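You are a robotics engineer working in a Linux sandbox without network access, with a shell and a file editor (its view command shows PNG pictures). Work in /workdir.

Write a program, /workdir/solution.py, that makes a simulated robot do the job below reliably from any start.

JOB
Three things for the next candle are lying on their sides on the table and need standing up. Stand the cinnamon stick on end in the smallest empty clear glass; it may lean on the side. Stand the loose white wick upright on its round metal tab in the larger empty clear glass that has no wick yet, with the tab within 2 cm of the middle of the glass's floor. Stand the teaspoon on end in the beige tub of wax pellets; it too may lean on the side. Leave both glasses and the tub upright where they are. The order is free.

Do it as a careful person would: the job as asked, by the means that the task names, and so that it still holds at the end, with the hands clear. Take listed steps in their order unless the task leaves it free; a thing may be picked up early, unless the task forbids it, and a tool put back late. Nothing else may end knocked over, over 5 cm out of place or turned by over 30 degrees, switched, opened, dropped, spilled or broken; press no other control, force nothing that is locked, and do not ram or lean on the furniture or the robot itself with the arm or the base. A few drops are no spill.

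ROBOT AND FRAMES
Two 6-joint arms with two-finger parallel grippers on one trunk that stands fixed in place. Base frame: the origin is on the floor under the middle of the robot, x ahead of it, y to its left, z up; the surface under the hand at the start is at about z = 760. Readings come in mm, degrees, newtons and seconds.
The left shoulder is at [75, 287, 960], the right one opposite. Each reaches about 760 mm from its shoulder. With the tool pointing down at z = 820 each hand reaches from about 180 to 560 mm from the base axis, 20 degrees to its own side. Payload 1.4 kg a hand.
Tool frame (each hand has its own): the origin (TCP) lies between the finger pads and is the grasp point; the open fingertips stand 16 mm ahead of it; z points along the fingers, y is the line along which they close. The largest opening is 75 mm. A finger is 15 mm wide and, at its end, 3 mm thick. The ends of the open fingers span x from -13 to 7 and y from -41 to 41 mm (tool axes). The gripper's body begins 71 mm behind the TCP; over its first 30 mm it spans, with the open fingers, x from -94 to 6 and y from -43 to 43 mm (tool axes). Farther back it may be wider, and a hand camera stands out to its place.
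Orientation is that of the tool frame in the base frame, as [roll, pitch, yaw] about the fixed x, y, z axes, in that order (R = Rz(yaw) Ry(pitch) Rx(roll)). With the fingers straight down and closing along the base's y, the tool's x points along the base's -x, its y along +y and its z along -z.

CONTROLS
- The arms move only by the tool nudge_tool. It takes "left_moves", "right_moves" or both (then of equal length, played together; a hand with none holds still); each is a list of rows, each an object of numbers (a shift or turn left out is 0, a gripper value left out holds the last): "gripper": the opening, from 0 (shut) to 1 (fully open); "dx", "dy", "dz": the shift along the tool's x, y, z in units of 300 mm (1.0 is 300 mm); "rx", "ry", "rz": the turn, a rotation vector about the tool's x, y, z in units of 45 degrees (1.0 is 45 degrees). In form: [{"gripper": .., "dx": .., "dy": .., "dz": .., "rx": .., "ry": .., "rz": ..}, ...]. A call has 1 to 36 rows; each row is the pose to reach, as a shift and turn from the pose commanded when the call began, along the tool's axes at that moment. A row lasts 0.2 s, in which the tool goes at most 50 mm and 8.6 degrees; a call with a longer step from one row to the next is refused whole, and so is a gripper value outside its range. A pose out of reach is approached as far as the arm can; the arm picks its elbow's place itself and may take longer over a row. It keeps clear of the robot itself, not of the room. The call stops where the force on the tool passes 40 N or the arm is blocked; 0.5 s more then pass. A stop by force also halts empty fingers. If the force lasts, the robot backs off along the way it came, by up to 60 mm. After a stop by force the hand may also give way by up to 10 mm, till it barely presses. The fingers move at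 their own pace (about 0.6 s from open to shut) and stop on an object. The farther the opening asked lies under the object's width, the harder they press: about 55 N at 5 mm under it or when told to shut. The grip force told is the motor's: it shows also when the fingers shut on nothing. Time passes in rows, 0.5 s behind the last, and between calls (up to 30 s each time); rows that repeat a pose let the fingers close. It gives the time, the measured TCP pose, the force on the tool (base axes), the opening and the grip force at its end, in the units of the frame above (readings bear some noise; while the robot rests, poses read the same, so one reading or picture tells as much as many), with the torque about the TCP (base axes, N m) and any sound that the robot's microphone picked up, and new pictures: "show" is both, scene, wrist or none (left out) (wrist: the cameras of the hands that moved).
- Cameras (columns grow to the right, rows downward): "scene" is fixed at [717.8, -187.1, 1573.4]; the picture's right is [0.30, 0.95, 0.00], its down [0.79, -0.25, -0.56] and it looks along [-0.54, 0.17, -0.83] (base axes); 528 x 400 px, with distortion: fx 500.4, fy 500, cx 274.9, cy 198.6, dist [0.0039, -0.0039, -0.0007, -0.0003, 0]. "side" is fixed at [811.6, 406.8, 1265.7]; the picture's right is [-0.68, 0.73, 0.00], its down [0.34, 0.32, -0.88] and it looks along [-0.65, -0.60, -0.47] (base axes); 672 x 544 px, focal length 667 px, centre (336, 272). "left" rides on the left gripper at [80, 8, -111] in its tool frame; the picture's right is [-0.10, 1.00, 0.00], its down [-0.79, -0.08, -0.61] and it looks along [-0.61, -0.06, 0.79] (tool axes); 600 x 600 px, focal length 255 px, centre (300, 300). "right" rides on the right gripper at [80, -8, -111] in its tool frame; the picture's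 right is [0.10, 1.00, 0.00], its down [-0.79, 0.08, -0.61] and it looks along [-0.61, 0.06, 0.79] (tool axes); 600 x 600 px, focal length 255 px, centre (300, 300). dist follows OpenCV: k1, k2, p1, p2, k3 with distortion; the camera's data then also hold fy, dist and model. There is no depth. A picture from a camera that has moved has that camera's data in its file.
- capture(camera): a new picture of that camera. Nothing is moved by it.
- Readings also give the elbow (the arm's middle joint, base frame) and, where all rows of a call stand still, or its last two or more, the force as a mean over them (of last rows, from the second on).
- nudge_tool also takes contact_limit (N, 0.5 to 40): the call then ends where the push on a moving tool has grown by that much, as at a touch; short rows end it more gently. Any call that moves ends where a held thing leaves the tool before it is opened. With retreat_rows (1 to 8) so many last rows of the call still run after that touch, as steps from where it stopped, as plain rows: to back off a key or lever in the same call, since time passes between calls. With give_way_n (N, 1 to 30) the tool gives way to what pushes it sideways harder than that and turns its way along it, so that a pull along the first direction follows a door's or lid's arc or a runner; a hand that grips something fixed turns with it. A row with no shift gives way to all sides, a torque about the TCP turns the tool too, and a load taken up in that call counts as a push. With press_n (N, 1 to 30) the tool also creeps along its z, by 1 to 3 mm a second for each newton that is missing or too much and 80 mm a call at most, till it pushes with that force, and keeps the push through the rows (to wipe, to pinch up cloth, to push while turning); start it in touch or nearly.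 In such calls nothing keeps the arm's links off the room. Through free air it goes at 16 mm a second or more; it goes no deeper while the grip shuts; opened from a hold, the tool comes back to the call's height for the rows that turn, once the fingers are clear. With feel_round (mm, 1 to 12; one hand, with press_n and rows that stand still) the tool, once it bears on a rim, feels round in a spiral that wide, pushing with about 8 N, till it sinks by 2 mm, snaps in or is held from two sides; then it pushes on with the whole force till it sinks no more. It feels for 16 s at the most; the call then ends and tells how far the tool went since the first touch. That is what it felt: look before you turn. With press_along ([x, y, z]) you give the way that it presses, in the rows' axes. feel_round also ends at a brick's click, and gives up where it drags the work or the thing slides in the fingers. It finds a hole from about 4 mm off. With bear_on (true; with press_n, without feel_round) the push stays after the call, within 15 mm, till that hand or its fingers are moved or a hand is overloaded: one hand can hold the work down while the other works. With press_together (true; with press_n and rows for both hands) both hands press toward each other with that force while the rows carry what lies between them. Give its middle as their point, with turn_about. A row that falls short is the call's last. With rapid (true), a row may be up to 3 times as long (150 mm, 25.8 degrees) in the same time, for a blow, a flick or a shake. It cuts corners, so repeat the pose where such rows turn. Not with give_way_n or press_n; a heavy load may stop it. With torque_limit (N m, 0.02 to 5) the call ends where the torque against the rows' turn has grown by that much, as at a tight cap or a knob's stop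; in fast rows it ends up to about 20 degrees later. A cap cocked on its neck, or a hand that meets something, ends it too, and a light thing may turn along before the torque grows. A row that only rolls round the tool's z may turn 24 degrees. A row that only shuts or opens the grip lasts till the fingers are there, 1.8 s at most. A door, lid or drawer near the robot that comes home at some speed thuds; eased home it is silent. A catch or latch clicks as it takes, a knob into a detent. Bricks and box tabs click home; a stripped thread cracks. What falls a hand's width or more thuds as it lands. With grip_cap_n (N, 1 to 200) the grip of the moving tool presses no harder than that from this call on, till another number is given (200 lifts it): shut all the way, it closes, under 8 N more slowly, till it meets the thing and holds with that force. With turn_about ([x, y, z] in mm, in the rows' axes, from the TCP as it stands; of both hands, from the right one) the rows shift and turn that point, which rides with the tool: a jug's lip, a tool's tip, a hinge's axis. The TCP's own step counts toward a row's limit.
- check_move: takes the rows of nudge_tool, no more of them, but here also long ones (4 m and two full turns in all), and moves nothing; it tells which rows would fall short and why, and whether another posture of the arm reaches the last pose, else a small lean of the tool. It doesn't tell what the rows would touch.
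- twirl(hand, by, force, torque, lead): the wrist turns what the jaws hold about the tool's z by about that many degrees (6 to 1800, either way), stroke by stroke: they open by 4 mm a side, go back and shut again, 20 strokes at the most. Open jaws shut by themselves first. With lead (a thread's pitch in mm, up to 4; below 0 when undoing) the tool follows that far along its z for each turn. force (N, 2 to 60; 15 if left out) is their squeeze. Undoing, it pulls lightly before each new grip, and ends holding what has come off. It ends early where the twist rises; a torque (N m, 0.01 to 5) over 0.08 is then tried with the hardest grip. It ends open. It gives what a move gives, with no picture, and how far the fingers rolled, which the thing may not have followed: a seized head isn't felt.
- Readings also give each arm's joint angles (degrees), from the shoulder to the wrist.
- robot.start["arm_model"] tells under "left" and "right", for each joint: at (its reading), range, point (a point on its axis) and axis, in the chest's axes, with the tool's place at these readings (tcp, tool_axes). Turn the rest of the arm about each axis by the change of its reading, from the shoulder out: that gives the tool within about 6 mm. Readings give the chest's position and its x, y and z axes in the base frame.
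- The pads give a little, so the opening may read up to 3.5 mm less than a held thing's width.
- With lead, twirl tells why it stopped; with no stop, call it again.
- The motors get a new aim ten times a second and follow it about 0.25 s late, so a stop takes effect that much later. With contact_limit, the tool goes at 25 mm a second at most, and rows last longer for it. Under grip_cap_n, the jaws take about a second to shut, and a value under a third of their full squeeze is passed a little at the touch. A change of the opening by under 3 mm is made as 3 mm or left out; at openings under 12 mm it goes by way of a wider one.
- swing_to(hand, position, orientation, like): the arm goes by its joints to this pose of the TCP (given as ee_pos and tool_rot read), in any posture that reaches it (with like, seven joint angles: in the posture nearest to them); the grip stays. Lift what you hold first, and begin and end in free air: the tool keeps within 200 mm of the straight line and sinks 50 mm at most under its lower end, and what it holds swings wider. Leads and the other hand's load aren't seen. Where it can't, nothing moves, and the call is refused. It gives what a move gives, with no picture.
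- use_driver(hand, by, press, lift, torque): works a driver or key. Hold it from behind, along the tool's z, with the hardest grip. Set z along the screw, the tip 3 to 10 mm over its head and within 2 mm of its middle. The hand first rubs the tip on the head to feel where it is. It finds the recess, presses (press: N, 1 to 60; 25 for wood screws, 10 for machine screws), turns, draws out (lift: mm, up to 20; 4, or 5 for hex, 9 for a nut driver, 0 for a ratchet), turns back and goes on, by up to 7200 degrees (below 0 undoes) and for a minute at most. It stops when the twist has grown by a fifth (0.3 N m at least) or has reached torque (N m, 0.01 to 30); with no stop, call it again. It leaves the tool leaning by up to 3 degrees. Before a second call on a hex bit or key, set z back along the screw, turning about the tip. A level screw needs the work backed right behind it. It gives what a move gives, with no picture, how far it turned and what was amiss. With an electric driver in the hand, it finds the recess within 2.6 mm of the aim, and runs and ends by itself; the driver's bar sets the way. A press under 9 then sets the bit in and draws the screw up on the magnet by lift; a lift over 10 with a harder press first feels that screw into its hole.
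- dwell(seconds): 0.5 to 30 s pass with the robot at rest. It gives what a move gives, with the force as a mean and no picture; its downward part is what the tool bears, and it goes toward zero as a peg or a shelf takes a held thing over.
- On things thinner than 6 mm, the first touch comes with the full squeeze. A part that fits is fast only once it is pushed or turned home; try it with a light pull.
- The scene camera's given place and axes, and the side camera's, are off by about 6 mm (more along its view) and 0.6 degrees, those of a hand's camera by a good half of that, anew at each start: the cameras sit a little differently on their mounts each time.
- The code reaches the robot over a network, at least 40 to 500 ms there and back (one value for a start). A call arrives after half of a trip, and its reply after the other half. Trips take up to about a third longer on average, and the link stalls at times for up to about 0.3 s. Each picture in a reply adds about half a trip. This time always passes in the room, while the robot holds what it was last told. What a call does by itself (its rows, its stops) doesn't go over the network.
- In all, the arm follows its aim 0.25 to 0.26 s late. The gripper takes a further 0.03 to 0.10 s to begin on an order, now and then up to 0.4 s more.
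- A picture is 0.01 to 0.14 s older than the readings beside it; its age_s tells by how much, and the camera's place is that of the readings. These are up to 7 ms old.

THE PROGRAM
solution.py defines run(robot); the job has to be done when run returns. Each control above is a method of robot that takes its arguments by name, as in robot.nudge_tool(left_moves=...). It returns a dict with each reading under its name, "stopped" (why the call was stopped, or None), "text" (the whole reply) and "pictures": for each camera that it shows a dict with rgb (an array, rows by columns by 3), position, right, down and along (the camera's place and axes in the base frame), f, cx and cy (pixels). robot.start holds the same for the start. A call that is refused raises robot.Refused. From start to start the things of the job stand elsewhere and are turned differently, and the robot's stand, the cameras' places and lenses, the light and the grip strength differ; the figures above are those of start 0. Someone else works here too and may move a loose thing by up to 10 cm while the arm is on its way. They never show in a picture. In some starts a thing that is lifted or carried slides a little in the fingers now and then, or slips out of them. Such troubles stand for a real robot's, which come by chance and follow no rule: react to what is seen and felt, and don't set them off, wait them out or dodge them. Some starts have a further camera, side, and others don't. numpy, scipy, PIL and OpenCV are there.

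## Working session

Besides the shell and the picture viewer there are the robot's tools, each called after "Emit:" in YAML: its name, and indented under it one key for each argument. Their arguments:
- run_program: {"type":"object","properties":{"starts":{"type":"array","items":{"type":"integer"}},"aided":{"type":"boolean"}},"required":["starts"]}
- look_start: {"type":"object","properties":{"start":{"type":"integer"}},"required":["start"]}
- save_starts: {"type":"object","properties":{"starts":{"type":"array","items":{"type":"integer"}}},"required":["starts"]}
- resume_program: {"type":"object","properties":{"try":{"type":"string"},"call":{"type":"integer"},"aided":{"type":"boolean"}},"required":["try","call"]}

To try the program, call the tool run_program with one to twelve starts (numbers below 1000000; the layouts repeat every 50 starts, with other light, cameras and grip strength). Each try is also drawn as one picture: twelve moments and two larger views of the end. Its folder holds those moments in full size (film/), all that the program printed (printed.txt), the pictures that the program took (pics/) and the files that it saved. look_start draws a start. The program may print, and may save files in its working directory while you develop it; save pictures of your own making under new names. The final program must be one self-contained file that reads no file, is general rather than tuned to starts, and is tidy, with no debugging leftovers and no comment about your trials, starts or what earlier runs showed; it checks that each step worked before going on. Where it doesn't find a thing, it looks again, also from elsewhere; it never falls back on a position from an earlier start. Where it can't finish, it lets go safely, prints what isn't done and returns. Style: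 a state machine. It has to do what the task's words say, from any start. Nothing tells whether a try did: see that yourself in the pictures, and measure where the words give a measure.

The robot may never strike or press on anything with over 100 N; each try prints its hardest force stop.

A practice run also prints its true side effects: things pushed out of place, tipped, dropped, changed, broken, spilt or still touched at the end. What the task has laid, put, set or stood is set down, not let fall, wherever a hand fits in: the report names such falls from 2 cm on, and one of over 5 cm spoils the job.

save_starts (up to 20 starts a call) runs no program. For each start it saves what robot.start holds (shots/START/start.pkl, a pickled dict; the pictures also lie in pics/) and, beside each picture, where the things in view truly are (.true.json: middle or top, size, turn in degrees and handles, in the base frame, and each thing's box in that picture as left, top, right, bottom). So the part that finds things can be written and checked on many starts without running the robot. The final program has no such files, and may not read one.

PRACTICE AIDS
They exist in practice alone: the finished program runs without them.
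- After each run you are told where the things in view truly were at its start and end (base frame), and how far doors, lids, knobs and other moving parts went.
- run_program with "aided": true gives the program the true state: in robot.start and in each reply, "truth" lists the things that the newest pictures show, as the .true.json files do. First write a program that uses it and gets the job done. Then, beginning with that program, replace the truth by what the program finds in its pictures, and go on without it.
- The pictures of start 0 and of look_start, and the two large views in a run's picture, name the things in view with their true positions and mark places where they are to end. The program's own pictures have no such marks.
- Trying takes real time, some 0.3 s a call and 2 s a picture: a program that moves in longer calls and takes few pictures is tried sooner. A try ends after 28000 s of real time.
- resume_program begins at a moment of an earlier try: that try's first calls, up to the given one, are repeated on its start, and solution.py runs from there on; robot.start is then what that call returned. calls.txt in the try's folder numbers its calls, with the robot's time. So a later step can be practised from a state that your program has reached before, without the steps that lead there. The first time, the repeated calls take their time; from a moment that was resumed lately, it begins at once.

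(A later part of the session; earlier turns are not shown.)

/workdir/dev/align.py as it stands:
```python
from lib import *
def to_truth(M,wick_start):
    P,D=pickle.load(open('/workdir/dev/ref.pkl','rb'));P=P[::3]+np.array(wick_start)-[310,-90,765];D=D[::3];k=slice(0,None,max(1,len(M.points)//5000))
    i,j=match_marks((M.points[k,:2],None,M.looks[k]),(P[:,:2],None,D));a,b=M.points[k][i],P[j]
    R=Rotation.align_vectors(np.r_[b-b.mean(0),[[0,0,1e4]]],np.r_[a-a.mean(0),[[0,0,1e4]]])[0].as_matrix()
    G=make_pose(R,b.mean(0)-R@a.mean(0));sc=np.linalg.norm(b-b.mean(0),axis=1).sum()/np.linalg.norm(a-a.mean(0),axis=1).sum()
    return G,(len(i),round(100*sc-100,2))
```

```bash
cd /workdir && cat src/5*.py src/6*.py src/7*.py
```

```text
# ---------------------------------------------------------------- moving

FULL_OPENING = 75.0


class Rig:
    """The robot's controls in terms of true poses."""

    def __init__(self, robot):
        self.robot = robot
        self.arms = [Arm(name, robot.start) for name in ("left", "right")]
        self.map = None

    def other(self, arm):
        return self.arms[arm is self.arms[0]]

    def send(self, arm, rows, **options):
        reply = self.robot.nudge_tool(**{arm.name + "_moves": rows}, **options)
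        for each in self.arms:
            each.take_readings(reply)
        if reply["stopped"]:
            raise (Slip if "left the tool" in reply["stopped"] else Mishap)(f"the {arm.name} arm {reply['stopped']}")

    def follow(self, arm, readings):
        """Moves through poses given as readings."""
        for first in range(0, len(readings), 34):
            steps = np.linalg.inv(arm.reading) @ np.array(readings[first:first + 34])
            values = np.hstack([steps[:, :3, 3] / 300, to_rotvec(steps[:, :3, :3]) / 45])
            rows = [dict(zip(("dx", "dy", "dz", "rx", "ry", "rz"), row)) for row in values.tolist()]
            self.send(arm, rows + rows[-1:])

    def swing(self, arm, joints, pace=1.0):
        """Goes to these joint readings with all joints turning evenly."""
        samples = arm.forward(np.linspace(arm.joints, joints, 9))
        steps = step_between(samples[:-1], samples[1:])
        rows = 8 * max(np.linalg.norm(steps[:, :3], axis=1).max() / 36, np.linalg.norm(steps[:, 3:], axis=1).max() / 6)
        self.follow(arm, arm.forward(np.linspace(arm.joints, joints, int(rows / pace) + 3)[1:]))

    def line(self, arm, pose, stride=10.0):
        """Goes straight to a true pose, by about stride mm a row."""
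        step = step_between(arm.reading, arm.forward(arm.solve(pose)[0]))
        count = int(max(np.linalg.norm(step[:3]) / stride, np.linalg.norm(step[3:]) / 4)) + 1
        self.follow(arm, displaced(arm.reading, np.linspace(0 * step, step, count + 1)[1:]))

    def settle(self, arm, pose, tolerance=1.0):
        """Takes out what the soft joints leave between the tool and a true pose."""
        for _ in range(5):
            miss = step_between(arm.true_pose(), pose)
            if np.linalg.norm(miss[:3]) < tolerance and np.linalg.norm(miss[3:]) < 0.5 * tolerance:
                return
            self.follow(arm, [displaced(arm.reading, 0.7 * miss / max(1, np.abs(miss[:3]).max() / 30, np.abs(miss[3:]).max() / 5))])

    def touch_down(self, arm, pose, overshoot):
        """Sinks toward a pose in small steps until something bears the tool; gives its height over the pose."""
        heights = [arm.true_pose()[2, 3] - pose[2, 3]]
        while heights[-1] > -overshoot:
            step = 0.3 * step_between(arm.true_pose(), pose)
            step[2] = -2.5
            self.follow(arm, [displaced(arm.reading, step)] * 2)
            heights.append(arm.true_pose()[2, 3] - pose[2, 3])
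            lag = 2.5 * (len(heights) - 1) - (heights[0] - heights[-1])
            if lag > 30 or lag > 7 and heights[-1] < 4 and heights[-3] - heights[-1] < 0.6:
                self.follow(arm, [shifted(arm.reading, 0.3 * lag * UP)])
                break
        return heights[-1]

    def grip(self, arm, opening, force=25, rows=2):
        self.send(arm, [{"gripper": opening / FULL_OPENING}] * rows, grip_cap_n=force)

    def look(self, arm):
        view = View(self.robot.capture(camera=arm.name)["pictures"][arm.name], arm)
        if self.map is not None:
            self.map.locate(view)
        return view


def tool_pose(position, bearing=0.0, lean=0.0, roll=0.0):
    """A pose with the fingers down, leaning ahead toward the bearing and rolled about their length."""
    return make_pose(turn(2, bearing) @ turn(1, -lean) @ turn(0, roll) @ np.diag([-1.0, 1, -1]), position)

# ---------------------------------------------------------------- what else stands on the table

def cast_on_table(eye, points):
    return eye + (points - eye) * (eye[2] - TABLE_Z) / (eye[2] - points[..., 2:])


class Clutter:
    """Whatever hides the table's grain from the cameras, other than the known things."""

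    AREA = Grid((170.0, 950.0), (-400.0, 480.0), 2.0)
    SPACE = Grid((170.0, 780.0), (-370.0, 430.0), 5.0)
    LEVELS = np.arange(TABLE_Z, TABLE_Z + 220, 5.0)

    def __init__(self, views, cylinders):
        sights = self.table_in_sight(views)
        shown, clear = np.isfinite(sights).sum(axis=0), (sights > 0.75).sum(axis=0)
        bare = ndimage.binary_opening(clear > 0.3 * shown, iterations=4)
        table = cv2.fillConvexPoly(np.zeros(bare.shape, np.uint8), cv2.convexHull(cv2.findNonZero(bare.astype(np.uint8))), 1)
        ring = heading(np.arange(0, 360, 20.0))
        for view, sight in zip(views, sights):
            sight[table == 0] = np.nan
            for x, y, radius, top in cylinders:
                corners = np.vstack([[x, y, z] + (radius + 8) * ring for z in (TABLE_Z, top)])
                cells = self.AREA.index(cast_on_table(view.pose[:3, 3], corners))[:, ::-1]
                cv2.fillConvexPoly(sight, cv2.convexHull(cells.astype(np.int32)), np.nan)
        solid = np.zeros((len(self.LEVELS),) + self.SPACE.x.shape, bool)
        for level in range(3, 25):
            votes = []
            for view, sight in zip(views, sights):
                cells = self.AREA.index(cast_on_table(view.pose[:3, 3], self.SPACE.points(self.LEVELS[level])))
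                votes.append(cv2.remap(sight, cells[..., ::-1].astype(np.float32), None, cv2.INTER_NEAREST, borderValue=np.nan))
            solid[level] = (np.array(votes) < 0.6).sum(axis=0) > 1 + 6 * (np.array(votes) > 0.8).sum(axis=0)
        for x, y, radius, _ in cylinders:
            solid &= np.hypot(self.SPACE.x - x, self.SPACE.y - y) > radius + 8
        parts = ndimage.label(solid)[0]
        standing = [part for part, count in enumerate(np.bincount(parts[3].ravel())) if part and count > 25]
        self.solid = solid = np.isin(parts, standing)
        self.field = ndimage.distance_transform_edt(~solid, sampling=5.0) - 2.5 if standing else np.full(solid.shape, 200.0)
        self.bare = ndimage.binary_closing(bare, iterations=12) & (table > 0)

    def table_in_sight(self, views):
        """For each view and spot on the table, how well the view's detail agrees there with the other views'."""
        points, details, shown = self.AREA.points(TABLE_Z), [], []
        for view in views:
            flat = view.sample(view.cue(brightness), points)
            mask, flat = np.isfinite(flat).astype(np.float32), np.nan_to_num(flat)
            fine, coarse = (blurred(flat, sigma) / (blurred(mask, sigma) + 1e-4) for sigma in (0.6, 2.5))
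            detail = mask * (fine - coarse)
            details.append(detail / (np.sqrt(blurred(detail**2, 2.5)) + 0.004) * view.nearness(points).astype(np.float32))
            shown.append((mask > 0) & (coarse < GLARE))
        agreement = [blurred(own * rest, 3) / np.sqrt(blurred(own**2, 3) * blurred(rest**2, 3) + 1e-6)
                     for own, rest in zip(details, sum(details) - np.array(details))]
        return np.where(np.array(shown) & (np.sum(shown, axis=0) > 1), agreement, np.nan).astype(np.float32)

    def gaps(self, points):
        index = np.concatenate([(points[..., 2:] - TABLE_Z) / 5.0, self.SPACE.index(points)], axis=-1)
        return ndimage.map_coordinates(self.field, np.moveaxis(index, -1, 0), order=1, mode="nearest")

    def is_bare(self, points):
        return ndimage.map_coordinates(self.bare, np.moveaxis(self.AREA.index(points), -1, 0), order=0)

# ---------------------------------------------------------------- keeping clear

STAND_FRONT, STAND_TOP, WALL_Y, TRUNK_X = 175.0, 897.0, -390.0, 90.0
JOINT_MARGIN = 4.0
PARKED = np.array([0.0, 0, 0, 70, 0, 0])


def hand_balls(opening, side):
    """Balls (x, y, z, radius) in the tool frame that outline the fingers, the gripper and its camera."""
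    balls = [(x, sign * y, z, 0) for x, y, z in finger_corners(opening) for sign in (-1, 1)]
    balls += [(x, y, z, 0) for x in (-94, -60, -25, 0) for y in (-47, 0, 47) for z in (-85, -105)]
    balls += [(-44, 0, -130, 32), (-44, 0, -166, 50), (20, 0, -118, 10), (50, 0, -118, 10), (89, 8 * side, -122, 21)]
    return np.array(balls, float)


def arm_balls(arm, joints, opening, load=()):
    """The middles and radii of balls that cover an arm and its load, and which of them may touch the table."""
    balls = np.vstack([hand_balls(opening, arm.side), *load])
    places = arm.chain(joints + arm.errors[:6])[0]
    forearm = np.linspace([0, 1], [1, 0], 6) @ places[..., 2:4, :]
    middles = np.concatenate([transform(arm.true_pose(joints), balls[:, :3]), forearm], axis=-2)
    return middles, np.append(balls[:, 3], [50, 38, 38, 38, 38, 50]), np.append(balls[:, 2] > -45, [False] * 6)


class Room:
    """All that an arm has to keep clear of. A load is a set of balls in the tool frame."""

    def __init__(self, rig, things):
        self.rig, self.things, self.clutter = rig, things, None

    def gaps(self, points, skip=None):
        """The distance from each point to the nearest thing on the table."""
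        solids = [thing for thing in self.things if thing.pose is not None and thing is not skip]
        solids += [self.clutter] if self.clutter else []
        return np.min([solid.gaps(points) for solid in solids] + [np.full(points.shape[:-1], 500.0)], axis=0)

    @staticmethod
    def gaps_to(arm, points, joints):
        """The distance from each point to an arm in a posture."""
        middles, radii, _ = arm_balls(arm, joints, arm.width)
        thick = radii > 0
        thin = cKDTree(middles[~thick]).query(points)[0] - 10
        return np.minimum(thin, (np.linalg.norm(points[..., None, :] - middles[thick], axis=-1) - radii[thick]).min(axis=-1))

    def clearance(self, arm, joints, opening, load=(), skip=None, at_table=False, others=None):
        """How far the arm keeps from the things, the table, the robot's stand and the other arm, as it is or in other postures."""
        middles, radii, may_touch = arm_balls(arm, joints, opening, load)
        x, y, z = np.moveaxis(middles, -1, 0)
        gaps = [self.gaps(middles, skip), np.where(may_touch & at_table, np.inf, z - TABLE_Z), y - WALL_Y,
                np.hypot(np.maximum(x - STAND_FRONT, 0), np.maximum(z - STAND_TOP, 0))]
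        other = self.rig.other(arm)
        gaps += [self.gaps_to(other, middles, posture) - 15 for posture in ([other.joints] if others is None else others)]
        return np.minimum((np.min(gaps, axis=0) - radii).min(axis=-1), x[..., :-6].min(axis=-1) - TRUNK_X)

    def route(self, arm, start, goal, **bulk):
        """Postures through which the arm gets from the start to the goal with room to spare, or None."""
        def free(a, b, wanted):
            share = np.linspace(0, 1, 3 + int(np.abs(b - a).max() / 3))
            gaps = self.clearance(arm, a + share[:, None] * (b - a), **bulk)
            near_ends = np.minimum(gaps[0] + 2 * wanted * share, gaps[-1] + 2 * wanted * (1 - share)) - 3
            return np.all(gaps > np.minimum(near_ends, wanted))

        if free(start, goal, 22):
            return [goal]
        spread = np.linspace(0.1, 1, 150)[:, None] * [40, 50, 50, 60, 50, 60]
        vias = (start + goal) / 2 + spread * np.random.default_rng(0).normal(size=spread.shape)
        vias = np.vstack([np.clip(vias, JOINT_LOW + 2 * JOINT_MARGIN, JOINT_HIGH - 2 * JOINT_MARGIN), PARKED])
        vias = vias[self.clearance(arm, vias, **bulk) > 35]
        for wanted in (22, 12):
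            for via in vias:
                if free(start, via, wanted) and free(via, goal, wanted):
                    return [via, goal]
        return None

# ---------------------------------------------------------------- planning

LIFT = 110.0
SPARE_OPENING = 20.0
BACK_OFF = 45.0
LEAST_CLEARANCE = 6.0
BEARINGS = np.arange(0.0, 360, 10)


@dataclass
class Plan:
    """How a hand is to take a rod, and where it is to lay it if it cannot stand it up from that grip."""

    arm: Arm
    rod: Rod
    grip: np.ndarray
    lay_at: np.ndarray = None
    hold: np.ndarray = None
    bearing: float = 0.0
    doubted: bool = False

    def opening(self):
        return self.rod.width + SPARE_OPENING

    def way_in(self, pose):
        """The tool's poses on the way to taking the rod at a pose: far, near and at the grasp."""
        tool = pose @ self.grip
        if np.any(np.abs(pose[..., 2, 0]) > 0.3):
            grasp = shifted(tool, 6 * tool[..., :3, 2])
            return shifted(backed_off(grasp), 60 * UP), backed_off(grasp), grasp
        tips = transform(tool, [(x, y * self.opening(), 16) for x in (-5, 4) for y in (-0.5, 0.5)])
        grasp = shifted(tool, (TABLE_Z + 1 - tips[..., 2:].min(axis=-2)) * UP)
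        return shifted(grasp, LIFT * UP), shifted(grasp, 45 * UP), grasp

    def hold_after(self, pose):
        """The rod's pose in the tool frame once it has been taken at a pose."""
        return np.linalg.inv(self.way_in(pose)[2]) @ pose

    def way_out(self, hold, bearing):
        """The tool's poses for standing the rod up: waiting beside the vessel, over it, at the release and backed off."""
        release = self.rod.upright(bearing) @ np.linalg.inv(hold)
        hover = shifted(release, (self.rod.vessel.top - self.rod.vessel.floor + 28) * UP)
        return backed_off(hover), hover, release, backed_off(release)


def grip_on(along, lean, roll=0.0, backward=0):
    """The tool's pose in a rod's frame: it pinches at x = along, with the fingers leaning toward the foot."""
    rotation = turn(0, roll) @ turn(2, 180.0 * backward) @ np.diag([1.0, -1, -1]) @ turn(1, lean)
    return make_pose(rotation, np.multiply.outer(along, [1, 0, 0]) - rotation @ PINCH_POINT)


def backed_off(tool):
    return shifted(tool, -BACK_OFF * tool[..., :3, 2])


class Planner:
    """Chooses arms, grips and viewpoints. Merits are positive where a choice is possible at all."""

    def __init__(self, room):
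        self.room, self.arms = room, room.rig.arms

    def merit(self, arm, poses, opening, **options):
        """How comfortably the arm reaches all of a series of tool poses, for each such series."""
        joints, margin = arm.solve(np.stack(poses, axis=-3))
        merit = np.minimum(margin.min(axis=-1) - JOINT_MARGIN, 12.0)
        reached = merit > 0
        if reached.any():
            gap = self.room.clearance(arm, joints[reached], opening, others=[PARKED], **options).min(axis=-1) - LEAST_CLEARANCE
            merit[reached] = np.minimum(merit[reached], 0.8 * gap) + 0.1 * np.clip(gap, 0, 25)
        return merit

    def grasp_merit(self, plan, poses):
        return self.merit(plan.arm, plan.way_in(poses), plan.opening(), skip=plan.rod, at_table=True)

    def release(self, plan, hold, near):
        """The best bearing at which to stand the rod up when it is held so, and its merit; near is a posture."""
        poses = plan.way_out(hold, BEARINGS)
        merit = self.merit(plan.arm, poses, plan.opening() + 5, skip=plan.rod)
        effort = np.abs(plan.arm.inverse(poses[0])[0] - near).sum(axis=1) / 40
        side_on = np.abs(poses[0][:, :2, 1] @ unit(plan.rod.vessel.pose[:2, 3] - self.room.rig.other(plan.arm).base[:2]))
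        best = np.argmax(np.where(merit > 0, merit - effort + 6 * side_on, -1e3))
        return BEARINGS[best], merit[best]

    def standing_grips(self, rod):
        """Plans that take the rod near its top, each with a liking for its lean."""
        for arm, lean in product(self.arms, (10, 15, 20, 25, 30)):
            yield Plan(arm, rod, grip_on(rod.pinch, lean)), -abs(lean - 20) / 4

    def direct(self, rod):
        """The best plan that stands the rod up in one go, or None."""
        options, poses = [], np.array(rod.equivalents())
        for plan, liking in self.standing_grips(rod):
            merits = self.grasp_merit(plan, poses)
            if merits.max() > 0:
                pose = poses[merits.argmax()]
                lifted = plan.arm.solve(shifted(plan.way_in(pose)[2], LIFT * UP))[0]
                plan.bearing, merit = self.release(plan, plan.hold_after(pose), lifted)
                if merit > 0:
                    options.append((min(merit, merits.max()) + 0.2 * merits.max() + liking, plan, pose, lifted))
        for _, plan, pose, lifted in sorted(options, key=lambda option: -option[0])[:4]:
            hold = plan.hold_after(pose)
            waiting = plan.arm.solve(plan.way_out(hold, plan.bearing)[0])[0]
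            if self.room.route(plan.arm, lifted, waiting, opening=rod.width, load=rod.balls(hold), skip=rod, others=[PARKED]):
                rod.pose = pose
                return plan
        return None

    def free_places(self, rod):
        """Lying poses for the rod on bare table, clear of the other things, and how far off each is; nearest first."""
        x, y, yaw = np.meshgrid(np.arange(230.0, 520, 25), np.arange(-280.0, 340, 25), np.arange(0.0, 360, 15))
        places = rod.resting(x.ravel(), y.ravel(), yaw.ravel())
        around = transform(places, [[x, y, 0] for x in np.linspace(-0.5, 0.5, 5) * (rod.length + 50) for y in (-35, 35)])
        places = places[self.room.clutter.is_bare(around).all(axis=1)]
        places = places[(self.room.gaps(transform(places, rod.spine), skip=rod) - rod.radii).min(axis=1) > 25]
        steps = step_between(rod.pose, places)
        effort = np.linalg.norm(steps[:, :3], axis=1) / 25 + np.linalg.norm(steps[:, 3:], axis=1) / 30
        nearest = np.argsort(effort)[:1500]
        return places[nearest], effort[nearest]

    def handy_places(self, rod):
        """Free places from which the rod can be stood up in one go, and what each is worth."""
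        places, effort = self.free_places(rod)
        worth = np.full(len(places), -np.inf)
        for plan, liking in self.standing_grips(rod):
            release_merit = self.release(plan, plan.hold_after(rod.resting(0.0, 0.0, 0.0)), PARKED)[1]
            if release_merit > 0 and liking > -2:
                merit = self.grasp_merit(plan, places)
                worth = np.maximum(worth, np.where(merit > 5, np.minimum(merit, release_merit + 5) + liking - effort, -np.inf))
        best = np.argsort(-worth)[:min(400, np.isfinite(worth).sum())]
        return places[best], worth[best]

    def indirect(self, rod):
        """A plan that only lays the rod where it can be stood up in one go, or None."""
        places, worth = self.handy_places(rod)
        along, lean, roll, backward = (values.ravel() for values in np.meshgrid(
            (-0.35, -0.25, -0.15, -0.05, 0.05), np.arange(-30.0, 30, 6), (-18.0, 0, 18), (0, 1)))
        grips = grip_on(along * rod.length, lean, roll, backward)
        liking = -15 * np.abs(along + 0.15) - np.abs(lean) / 10 - np.abs(roll) / 3
        best = -np.inf, None
        for arm in self.arms:
            merits = self.grasp_merit(Plan(arm, rod, grips), rod.pose)
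            possible = np.flatnonzero(merits > 0)
            for k in possible[np.argsort(-(merits + liking)[possible])][::1 + len(possible) // 12]:
                plan = Plan(arm, rod, grips[k])
                merit = np.minimum(merits[k], self.grasp_merit(plan, places))
                total = np.where(merit > 0, merit + worth + liking[k], -np.inf)
                if total.max(initial=-np.inf) > best[0]:
                    plan.lay_at = places[total.argmax()]
                    best = total.max(), plan
        return best[1]

    def place_to_put_back(self, plan):
        """A free place at which the hand can lay the rod as it now holds it, or None."""
        plan.grip = np.linalg.inv(plan.hold)
        places, effort = self.free_places(plan.rod)
        merit = self.grasp_merit(plan, places)
        return places[np.argmax(np.where(merit > 0, merit - effort, -np.inf))] if np.any(merit > 0) else None

    def viewpoint(self, arm, target, across=None, skip=None, others=None):
        """A route to a posture in which the arm's camera sees a point, best at right angles to a direction; or None."""
        azimuth, elevation, distance, offset = (values.ravel() for values in np.meshgrid(
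            np.arange(0.0, 360, 12), (30.0, 42, 56), (210.0, 260, 330, 420), (-35.0, -22, 22, 35)))
        sight = (turn(2, azimuth) @ turn(1, elevation))[:, :, 0]
        eyes = target - distance[:, None] * sight
        poses = tool_pose(eyes, azimuth + offset, 72 - elevation)
        joints, margin = arm.solve(shifted(poses, -poses[:, :3, :3] @ arm.mount[:3, 3]))
        worth = -distance / 70 - elevation / 30 - np.abs(joints - arm.joints).max(axis=1) / 150
        if across is not None:
            worth += 4 * np.abs(np.cross(unit(across * [1, 1, 0]), heading(azimuth))[:, 2])
        other, rays = self.room.rig.other(arm), np.linspace(target - 70 * sight, eyes, 12, axis=1)
        others = others or [other.joints]
        hidden = np.min([self.room.gaps(rays, skip)] + [self.room.gaps_to(other, rays, each) for each in others], axis=(0, 2))
        worth += np.minimum(hidden, 30) / 8
        usable = np.flatnonzero(margin > JOINT_MARGIN)
        usable = usable[self.room.clearance(arm, joints[usable], arm.width, others=others) > 40]
        for index in usable[np.argsort(-worth[usable])][:6]:
            route = self.room.route(arm, arm.joints, joints[index], opening=arm.width)
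            if route:
                return route
        return None
```

```bash
cd /workdir && cat src/8*.py; cat dev/h.py dev/lib.py dev/ed.py dev/lg.sh dev/rv.py
```

```text
# ---------------------------------------------------------------- the job

# Where the left hand looks from: position, bearing, lean and roll. The right hand mirrors them.
SURVEY = (((270, 270, 970), 0, -8, 0), ((330, 90, 960), -20, 2, 10), ((290, 60, 960), -100, 5, -10),
          ((470, 40, 970), -50, 23, 0), ((540, 200, 980), -100, 5, 15), ((430, 220, 960), 70, 5, -10),
          ((380, 170, 960), 10, 35, 0), ((440, 150, 950), -10, 5, -18))
MOST_SURVEYS, MOST_GRASPS, MOST_MISHAPS, MOST_STEPS = 5, 6, 8, 200
GLIMPSE = 0.25


class Job:
    """The state machine. Each state does one step, checks it and returns the next state."""

    def __init__(self, robot):
        self.rig = Rig(robot)
        self.rods = [make_spoon(), make_stick(), make_wick()]
        self.vessels = [rod.vessel for rod in self.rods]
        self.room = Room(self.rig, self.rods + self.vessels)
        self.planner = Planner(self.room)
        self.plan = self.before = None
        self.surveys = self.mishaps = 0

    def run(self):
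        state = self.survey
        for _ in range(MOST_STEPS):
            try:
                state = state()
            except (Mishap, self.rig.robot.Refused) as mishap:
                print(f"Trouble: {mishap}")
                self.mishaps += 1
                if isinstance(mishap, Slip) and self.holding():
                    self.plan.hold = self.plan.rod.pose = None
                state = self.recover
            if state is None or self.mishaps > MOST_MISHAPS + 3:
                break
        for rod in self.rods:
            print(f"{'Done' if rod.stands else 'NOT DONE'}: standing the {rod.name} in the {rod.vessel.name}.")

    # Steps that several states share.

    def holding(self):
        return self.plan is not None and self.plan.hold is not None

    def travel(self, arm, joints):
        bulk = {"opening": arm.width}
        if self.holding() and arm is self.plan.arm:
            bulk.update(load=self.plan.rod.balls(self.plan.hold), skip=self.plan.rod)
        if np.abs(joints - arm.joints).max() > 3:
            route = self.room.route(arm, arm.joints, joints, **bulk)
            if route is None:
                raise Mishap(f"the {arm.name} arm has no clear way")
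            for posture in route:
                self.rig.swing(arm, posture)

    def view_into(self, arm, vessel, across=None, others=None):
        """Takes the arm's camera to where it sees into a vessel and gives the picture, or None if there is no such place."""
        route = self.planner.viewpoint(arm, np.append(vessel.pose[:2, 3], vessel.top + 10), across, vessel, others)
        for posture in route or ():
            self.rig.swing(arm, posture)
        return self.rig.look(arm) if route else None

    @staticmethod
    def track(thing, views):
        """Finds a thing anew where it rested or was moved to; False if the pictures do not show it."""
        return thing.accept(*thing.find(views, thing.surroundings()))

    def watch_rod(self):
        """Has the watching hand see where the vessel stands and how the rod now sits in the other hand's fingers."""
        plan, rod = self.plan, self.plan.rod
        views = [self.rig.look(arm) for arm in (plan.arm, self.before.arm)]
        if not self.track(rod.vessel, views):
            raise Mishap(f"the {rod.vessel.name} is not where it was")
        tool = plan.arm.true_pose()
        likeness, rod.pose = rod.find_in_hand([views[1].since(self.before)], tool, plan.hold)
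        if likeness < GLIMPSE:
            raise Mishap(f"the {rod.name} is not seen in the hand")
        plan.hold = np.linalg.inv(tool) @ rod.pose

    def inspect(self, rod, views):
        """Looks into the rod's vessel from further sides until the rod is found; notes whether it stands as it should."""
        for arm in 2 * sorted(self.rig.arms, key=lambda each: each is not self.plan.arm):
            view = self.view_into(arm, rod.vessel, rod.vessel.pose[:3, 3] - views[-1].pose[:3, 3] if views else None)
            views = views + [view] * (view is not None)
            if len(views) > 1:
                likeness, rod.pose = rod.find_in(rod.vessel, views)
                if likeness > GLIMPSE:
                    rod.stands = rod.is_in_place()
                    return
        rod.stands = False
        raise Mishap(f"the {rod.name} is not seen in the {rod.vessel.name}")

    # The states.

    def survey(self):
        """Looks over the whole table, each time from other places, and finds what is not yet in place."""
        views, rise, swerve = [], 25 * min(self.surveys, 1), 20 * ((self.surveys + 1) % 3 - 1)
        self.surveys += 1
        for arm in self.rig.arms:
            self.rig.grip(arm, 0, force=10)
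            self.travel(arm, PARKED)
        for arm in self.rig.arms:
            for (x, y, z), bearing, lean, roll in SURVEY:
                pose = tool_pose((x, arm.side * y, z + rise), arm.side * (bearing + swerve), lean + rise / 4, arm.side * roll)
                joints, margin = arm.inverse(pose)
                if margin > JOINT_MARGIN and self.room.clearance(arm, joints, arm.width) > 25:
                    self.travel(arm, joints)
                    views.append(self.rig.look(arm))
            self.travel(arm, PARKED)
        self.rig.map = self.rig.map or TableMap(views, self.rig.arms)
        for vessel in self.vessels:
            if not vessel.accept(*vessel.find(views, WORK_AREA)):
                vessel.pose = None
        for rod in self.rods:
            if not rod.stands:
                found = [rod.find(views, WORK_AREA)]
                if rod.grasps and rod.vessel.pose is not None:
                    found.append(rod.find_in(rod.vessel, views))
                if not rod.accept(*max(found, key=likeness_of)):
                    rod.pose = None
                rod.stands = rod.pose is not None and rod.vessel.pose is not None and rod.is_in_place()
        known = [cylinder for thing in self.room.things if thing.pose is not None for cylinder in thing.cylinders()]
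        self.room.clutter = Clutter(views, known)
        if self.surveys < 3 and any(vessel.pose is None for vessel in self.vessels):
            return self.survey
        return self.choose

    def choose(self):
        """Plans for the next rod that is not in place."""
        waiting = [rod for rod in self.rods if not rod.stands and rod.grasps < MOST_GRASPS]
        for rod in waiting:
            if rod.pose is not None and rod.vessel.pose is not None:
                plan = self.planner.direct(rod) or self.planner.indirect(rod)
                if plan:
                    self.plan = plan
                    return self.approach
        if not waiting:
            return self.review
        return self.survey if self.surveys < MOST_SURVEYS else self.finish

    def approach(self):
        """Brings the hand over the rod, looking on the way whether the rod is still where it was."""
        plan, rod, arm = self.plan, self.plan.rod, self.plan.arm
        planned = rod.pose
        self.travel(self.rig.other(arm), PARKED)
        self.rig.grip(arm, plan.opening())
        self.travel(arm, arm.solve(plan.way_in(rod.pose)[0])[0])
        for stage in (0, 1):
            self.rig.line(arm, plan.way_in(rod.pose)[stage])
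            views = [self.rig.look(arm)]
            if not (self.track(rod, views) if rod.lies() else rod.refine(rod.pose, views, [1] * 6)[0] > GLIMPSE):
                raise Mishap(f"the {rod.name} is not where it was")
            if differs(planned, rod.pose, 8, 8):
                return self.choose
        return self.grasp

    def grasp(self):
        """Pinches the rod, lifts it and makes sure that it came along."""
        plan, rod, arm = self.plan, self.plan.rod, self.plan.arm
        rod.grasps += 1
        grasp = plan.way_in(rod.pose)[2]
        ready = shifted(grasp, 8 * rod.lies() * UP)
        self.rig.line(arm, ready)
        self.rig.settle(arm, ready)
        if rod.lies() and self.rig.touch_down(arm, grasp, overshoot=4) > 5:
            raise Mishap("the fingers did not get down to the table")
        self.rig.grip(arm, 0, rows=5)
        plan.hold = plan.hold_after(rod.pose)
        lifted = shifted(grasp, (LIFT if plan.lay_at is None else 45) * UP)
        self.rig.line(arm, lifted)
        self.rig.settle(arm, lifted, tolerance=6)
        views = [self.rig.look(arm)]
        rod.pose = arm.true_pose() @ plan.hold
        if rod.find_in_hand(views, arm.true_pose(), plan.hold)[0] < rod.convincing and arm.width < 3:
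            raise Mishap(f"the {rod.name} did not come along")
        return self.carry if plan.lay_at is None else self.lay

    def lay(self):
        """Lays the held rod down at its planned place and looks that it is there."""
        plan, rod, arm = self.plan, self.plan.rod, self.plan.arm
        far, near, down = plan.way_in(plan.lay_at)
        self.travel(self.rig.other(arm), PARKED)
        self.travel(arm, arm.solve(near)[0])
        self.rig.line(arm, shifted(down, 8 * UP))
        self.rig.settle(arm, shifted(down, 8 * UP), tolerance=2)
        self.rig.touch_down(arm, down, overshoot=0)
        plan.hold, rod.pose = None, plan.lay_at
        self.rig.grip(arm, plan.opening(), rows=4)
        self.rig.line(arm, far)
        return self.choose if self.track(rod, [self.rig.look(arm)]) and not plan.doubted else self.survey

    def carry(self):
        """Turns the rod upright on the way to its vessel, and brings the other hand's camera to watch from the side."""
        plan, rod, arm = self.plan, self.plan.rod, self.plan.arm
        plan.bearing, merit = self.planner.release(plan, plan.hold, arm.joints)
        if merit <= 0:
            return self.put_back
        poses = plan.way_out(plan.hold, plan.bearing)
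        postures = list(arm.solve(np.array(poses))[0])
        self.travel(self.rig.other(arm), PARKED)
        self.travel(arm, postures[0])
        rod.pose = arm.true_pose() @ plan.hold
        self.before = self.view_into(self.rig.other(arm), rod.vessel, poses[0][:3, 2], postures)
        if self.before is None:
            raise Mishap(f"the {rod.vessel.name} cannot be watched")
        return self.align

    def align(self):
        """Brings the rod's foot right over the vessel's middle."""
        plan, arm = self.plan, self.plan.arm
        hover = plan.way_out(plan.hold, plan.bearing)[1]
        self.rig.line(arm, hover)
        self.rig.settle(arm, hover, tolerance=2)
        self.watch_rod()
        if differs(hover, plan.way_out(plan.hold, plan.bearing)[1], 12, 7):
            return self.carry
        self.rig.settle(arm, plan.way_out(plan.hold, plan.bearing)[1])
        return self.lower

    def lower(self):
        """Lowers the rod into the vessel, looks once more, and sets its foot on the floor."""
        plan, rod, arm = self.plan, self.plan.rod, self.plan.arm
        for height in (rod.vessel.top - rod.vessel.floor - 5, rod.vessel.filling + 14):
            ready = shifted(plan.way_out(plan.hold, plan.bearing)[2], height * UP)
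            self.rig.line(arm, ready, stride=6)
            self.rig.settle(arm, ready, tolerance=2)
        self.watch_rod()
        release = plan.way_out(plan.hold, plan.bearing)[2]
        if differs(ready, shifted(release, height * UP), 12, 7):
            self.rig.line(arm, shifted(ready, (rod.vessel.top - rod.vessel.floor + 28 - height) * UP))
            return self.carry
        self.rig.settle(arm, shifted(release, height * UP))
        self.rig.line(arm, shifted(release, 6 * UP), stride=4)
        if self.rig.touch_down(arm, release, overshoot=2) > 8 + rod.vessel.filling / 2:
            raise Mishap(f"the {rod.name} did not get down in the {rod.vessel.name}")
        return self.release

    def release(self):
        """Lets go, waits for the rod to come to rest, draws the hand away and looks at the result."""
        plan, rod, arm = self.plan, self.plan.rod, self.plan.arm
        waiting = plan.way_out(plan.hold, plan.bearing)[0]
        rod.pose, plan.hold = arm.true_pose() @ plan.hold, None
        self.rig.grip(arm, plan.opening() + 5, rows=8)
        self.rig.line(arm, backed_off(arm.true_pose()), stride=6)
        self.rig.line(arm, waiting)
        self.inspect(rod, [self.rig.look(self.before.arm).since(self.before)])
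        return self.choose

    def put_back(self):
        """Finds a place to lay a rod that cannot be stood up as it is held."""
        self.plan.lay_at = self.planner.place_to_put_back(self.plan)
        if self.plan.lay_at is None:
            raise Mishap(f"there is no place to lay the {self.plan.rod.name}")
        return self.lay

    def recover(self):
        """After a mishap: lifts the hands clear, lays down what may still be held, and looks anew."""
        for arm in self.rig.arms:
            tool = arm.true_pose()
            lowest = tool[2, 3]
            if self.holding() and arm is self.plan.arm:
                lowest = transform(tool @ self.plan.hold, self.plan.rod.spine)[:, 2].min()
            if lowest < 865:
                self.rig.line(arm, shifted(tool, min(870 - lowest, LIFT) * UP))
        if self.holding():
            self.plan.rod.pose, self.plan.doubted = self.plan.arm.true_pose() @ self.plan.hold, True
            return self.put_back
        return self.survey if self.mishaps <= MOST_MISHAPS and self.surveys < MOST_SURVEYS else self.finish

    def review(self):
        """Makes sure that the wick still stands, if other work was done after it."""
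        for rod in self.rods:
            if rod.stands and not rod.leans and rod is not self.plan.rod:
                self.inspect(rod, [])
                if not rod.stands:
                    return self.choose
        return self.finish

    def finish(self):
        for arm in self.rig.arms:
            self.travel(arm, PARKED)
        return None


def run(robot):
    Job(robot).run()
"""logging harness around the real Job"""
import sys;sys.path.insert(0,'/workdir/dev')
import lib
from lib import *
from align import to_truth
import traceback
NAMES={'wick':'tabbed wick','cinnamon stick':'cinnamon stick','teaspoon':'teaspoon','tub':'wax pellet tub','small glass':'votive glass','larger glass':'spare jar'}
LOG=open('log.txt','w');S=dict(GI=np.eye(4),truth={},state='',clock=0,views=[],npic=0,job=None,lastsurvey=None)
def log(*a): print(*a,file=LOG,flush=True)
def f(v): return '['+' '.join(f'{x:.1f}' for x in np.ravel(v))+']'
class Spy:
    def __init__(s,r): s.r=r;s.start=r.start;s.Refused=r.Refused;s.note(r.start);s.n=0
    def note(s,rep):
        S['clock']=rep.get('clock',S['clock']);t=rep.get('truth')
        if t:
            for x in (t['things'] if isinstance(t,dict) else t):
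                if 'centre' in x and x['name'] in NAMES.values():
                    old=S['truth'].get(x['name']);x['t']=S['clock'];S['truth'][x['name']]=x
                    held=S['job'] and S['job'].plan and NAMES[S['job'].plan.rod.name]==x['name'] and (S['job'].plan.hold is not None or S['state']=='release')
                    if old and not held and np.linalg.norm(np.subtract(old['centre'],x['centre']))>3: log('   !!MOVED',x['name'],old['centre'],'->',x['centre'],old['yaw'],x['yaw'],'between',old['t'],x['t'])
        for l in rep.get('text','').split('\n'):
            if 'sound' in l or 'heard' in l or 'short' in l: log('   text:',l[:160])
        return rep
    def nudge_tool(s,**k): s.n+=1;return s.note(s.r.nudge_tool(**k))
    def capture(s,**k): s.n+=1;S['npic']+=1;return s.note(s.r.capture(**k))
def cmp(thing,pose):
    t=S['truth'].get(NAMES[thing.name])
    if not t or t['t']<S['clock']-25: return ''
    c=transform(S['GI'],t['centre']);e=pose[:3,3]-c
    if isinstance(thing,Vessel): return 'err'+f(e[:2])
    yaw=np.degrees(np.arctan2(pose[1,0],pose[0,0]));tilt=angle_between(pose[:3,0],-UP)
    return f"err{f(e)} tilt {tilt:.1f} yaw {yaw:.0f} | true {t['tilt']} {t['yaw']} {t['foot_top_z']}"
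_acc=Thing.accept
def accept(self,l,pose):
    ok=_acc(self,l,pose);log(f"   {self.name[:8]} {l:.2f}{'' if ok else ' REJ'} {f(pose[:3,3])}",cmp(self,pose));return ok
Thing.accept=accept
_look=Rig.look
def look(self,arm):
    v=_look(self,arm);p=S['job'].plan
    S['views'].append(dict(k=S['npic'],arm=arm.name,joints=v.joints,width=v.width,view=v,state=S['state'],rod=p and p.rod.name,hold=p and p.hold,carrier=p and p.arm.name,tool=p and p.arm.true_pose(),truth={n:dict(t) for n,t in S['truth'].items() if t['t']==S['clock']},known={t.name:t.pose for t in S['job'].room.things}))
    if S['state']!='survey': log(f"   pic{S['npic']} {arm.name} n={getattr(v,'agreeing',0)} corr{f(arm.correction)} w={arm.width}")
    return v
Rig.look=look
_tm=TableMap.__init__
def tm(self,views,arms):
    _tm(self,views,arms)
    if S.get('wick0'): G,q=to_truth(self,S['wick0']);S['GI']=np.linalg.inv(G)
TableMap.__init__=tm
_td=Rig.touch_down
def td(self,arm,pose,overshoot):
    n=self.robot.n;h=_td(self,arm,pose,overshoot);log(f'   touch {h:.1f} steps {self.robot.n-n} miss',f(step_between(pose,arm.true_pose())));return h
Rig.touch_down=td
_send=Rig.send
def send(self,arm,rows,**k):
    try: _send(self,arm,rows,**k)
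    finally:
        p=S['job'].plan
        if p and p.hold is not None:
            t=S['truth'].get(NAMES[p.rod.name])
            if t and t['t']==S['clock']:
                c=transform(np.linalg.inv(p.arm.true_pose()),transform(S['GI'],t['centre']))
                if S.get('inhand') is None or np.linalg.norm(c-S['inhand'])>3.5:
                    log('   in hand' if S.get('inhand') is None else '   !!SLID',f(c),'hold',f(p.hold[:3,3]),'w',p.arm.width,'t',S['clock'],'z',t['centre'][2],'tilt',t['tilt']);S['inhand']=c
        else: S['inhand']=None
Rig.send=send
_fh=Rod.find_in_hand
def fh(self,views,tool,hold):
    l,pose=_fh(self,views,tool,hold);log(f"   hand {l:.2f} step",f(step_between(hold,np.linalg.inv(tool)@pose)[[0,2,4]]),cmp(self,pose));return l,pose
Rod.find_in_hand=fh
_fi=Rod.find_in
def fi(self,vessel,views):
    l,pose=_fi(self,vessel,views);log(f"   inside {l:.2f} n{len(views)}",cmp(self,pose));return l,pose
Rod.find_in=fi
def wrap(name):
    g=getattr(Job,name)
    def w(self):
        S['state']=name;p=self.plan
        log(f"{S['clock']:.0f}s c{self.rig.robot.n} {name}",(f"{p.rod.name} {p.arm.name} lean {np.degrees(np.arcsin(p.grip[0,2])):.0f} bearing {p.bearing}"+(' lay '+f(p.lay_at[:2,3]) if p.lay_at is not None else '') if name=='approach' else ''))
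        try: return g(self)
        except Mishap as e: log('   MISHAP',e);raise
    setattr(Job,name,w)
for n in 'survey choose approach grasp lay carry align lower release put_back recover review finish'.split(): wrap(n)
def run(robot):
    spy=Spy(robot);w=S['truth'].get('tabbed wick');S['wick0']=w and w['centre'];S['job']=job=Job(spy)
    try: job.run()
    except Exception: log(traceback.format_exc());print(traceback.format_exc()[-600:])
    for r in S['views']:
        v=r.pop('view');r['pose']=v.pose;r['focal']=v.focal;r['middle']=v.middle
    pickle.dump(dict(views=S['views'],GI=S['GI'],arms=job.rig.arms,start=robot.start),open('dev.pkl','wb'))
    log('cpu',time.process_time())
lib.MOST_MISHAPS=2
import glob,pickle,time,sys
for _f in sorted(glob.glob('/workdir/src/[1-9]*.py')): exec(compile(open(_f).read(),_f,'exec'))
np.set_printoptions(precision=2,suppress=True,linewidth=170)
def sub(path,old,new):
    path='/workdir/'+path;s=open(path).read();assert s.count(old)==1,(path,old,s.count(old));open(path,'w').write(s.replace(old,new))
def between(path,a,b,new):
    """replace from the start of a up to (not including) b; b=None: to the end"""
    path='/workdir/'+path;s=open(path).read();assert s.count(a)==1,(a,s.count(a));i=s.index(a);j=len(s) if b is None else s.index(b,i+1);open(path,'w').write(s[:i]+new+s[j:])
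#!/bin/bash
# short log of runs
for d in /workdir/runs/$1; do echo "== $d"; grep -v "pic[0-9]" $d/log.txt | cut -c1-${2:-130}; done
"""replay recorded views of a harness run"""
import sys;sys.path.insert(0,'/workdir/dev')
from lib import *
import lib,__main__
NAMES={'wick':'tabbed wick','cinnamon stick':'cinnamon stick','teaspoon':'teaspoon','tub':'wax pellet tub','small glass':'votive glass','larger glass':'spare jar'}
MAKE={'wick':make_wick,'cinnamon stick':make_stick,'teaspoon':make_spoon}
class Run:
    def __init__(s,name):
        s.dir=glob.glob(f'/workdir/runs/{name}')[0];d=pickle.load(open(s.dir+'/dev.pkl','rb'));s.recs={r['k']:r for r in d['views']};s.GI=d['GI'];s.arms={a.name:a for a in d['arms']}
        s.files=[f for f in sorted(glob.glob(s.dir+'/pics/*.png'),key=lambda f:int(f.split('/')[-1].split('_')[0])) if not f.split('/')[-1].startswith('000')];s.cache={}
    def view(s,k):
        if k not in s.cache:
            r=s.recs[k];v=View.__new__(View);v.rgb=np.ascontiguousarray(cv2.imread(s.files[k-1])[...,::-1]);assert r['arm'] in s.files[k-1]
            v.focal,v.middle,v.arm,v.joints,v.width,v.pose,v.cues=r['focal'],r['middle'],s.arms[r['arm']],r['joints'],r['width'],r['pose'],{};s.cache[k]=v
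        return s.cache[k]
    def truth(s,k,name):
        t=s.recs[k]['truth'].get(NAMES[name]);return t and transform(s.GI,t['centre'])
def crop(v,centre,half=70,zoom=4,marks=()):
    c=v.project(np.array(centre,float));M=np.array([[zoom,0,zoom*(half-c[0])],[0,zoom,zoom*(half-c[1])]])
    im=cv2.warpAffine(v.rgb[...,::-1],M,(2*half*zoom,2*half*zoom),flags=cv2.INTER_CUBIC)
    for pts,col in marks:
        for p in v.project(np.atleast_2d(pts)): cv2.circle(im,tuple((M@[*p,1]).round().astype(int).tolist()),1,col,-1)
    return im
def mont(ims,cols,path='/tmp/m.png'):
    ims=list(ims)
    while len(ims)%cols: ims.append(ims[0]*0)
    cv2.imwrite(path,np.vstack([np.hstack(ims[i:i+cols]) for i in range(0,len(ims),cols)]))
def pairs(R):
    """(k, k_before) of the watcher's pictures"""
    out=[];before=None
    for k,r in R.recs.items():
        if r['state']=='carry': before=k
        elif r['state'] in('align','lower','release') and r['arm']!=r['carrier'] and before and np.abs(r['joints']-R.recs[before]['joints']).max()<2: out.append((k,before))
    return out
```

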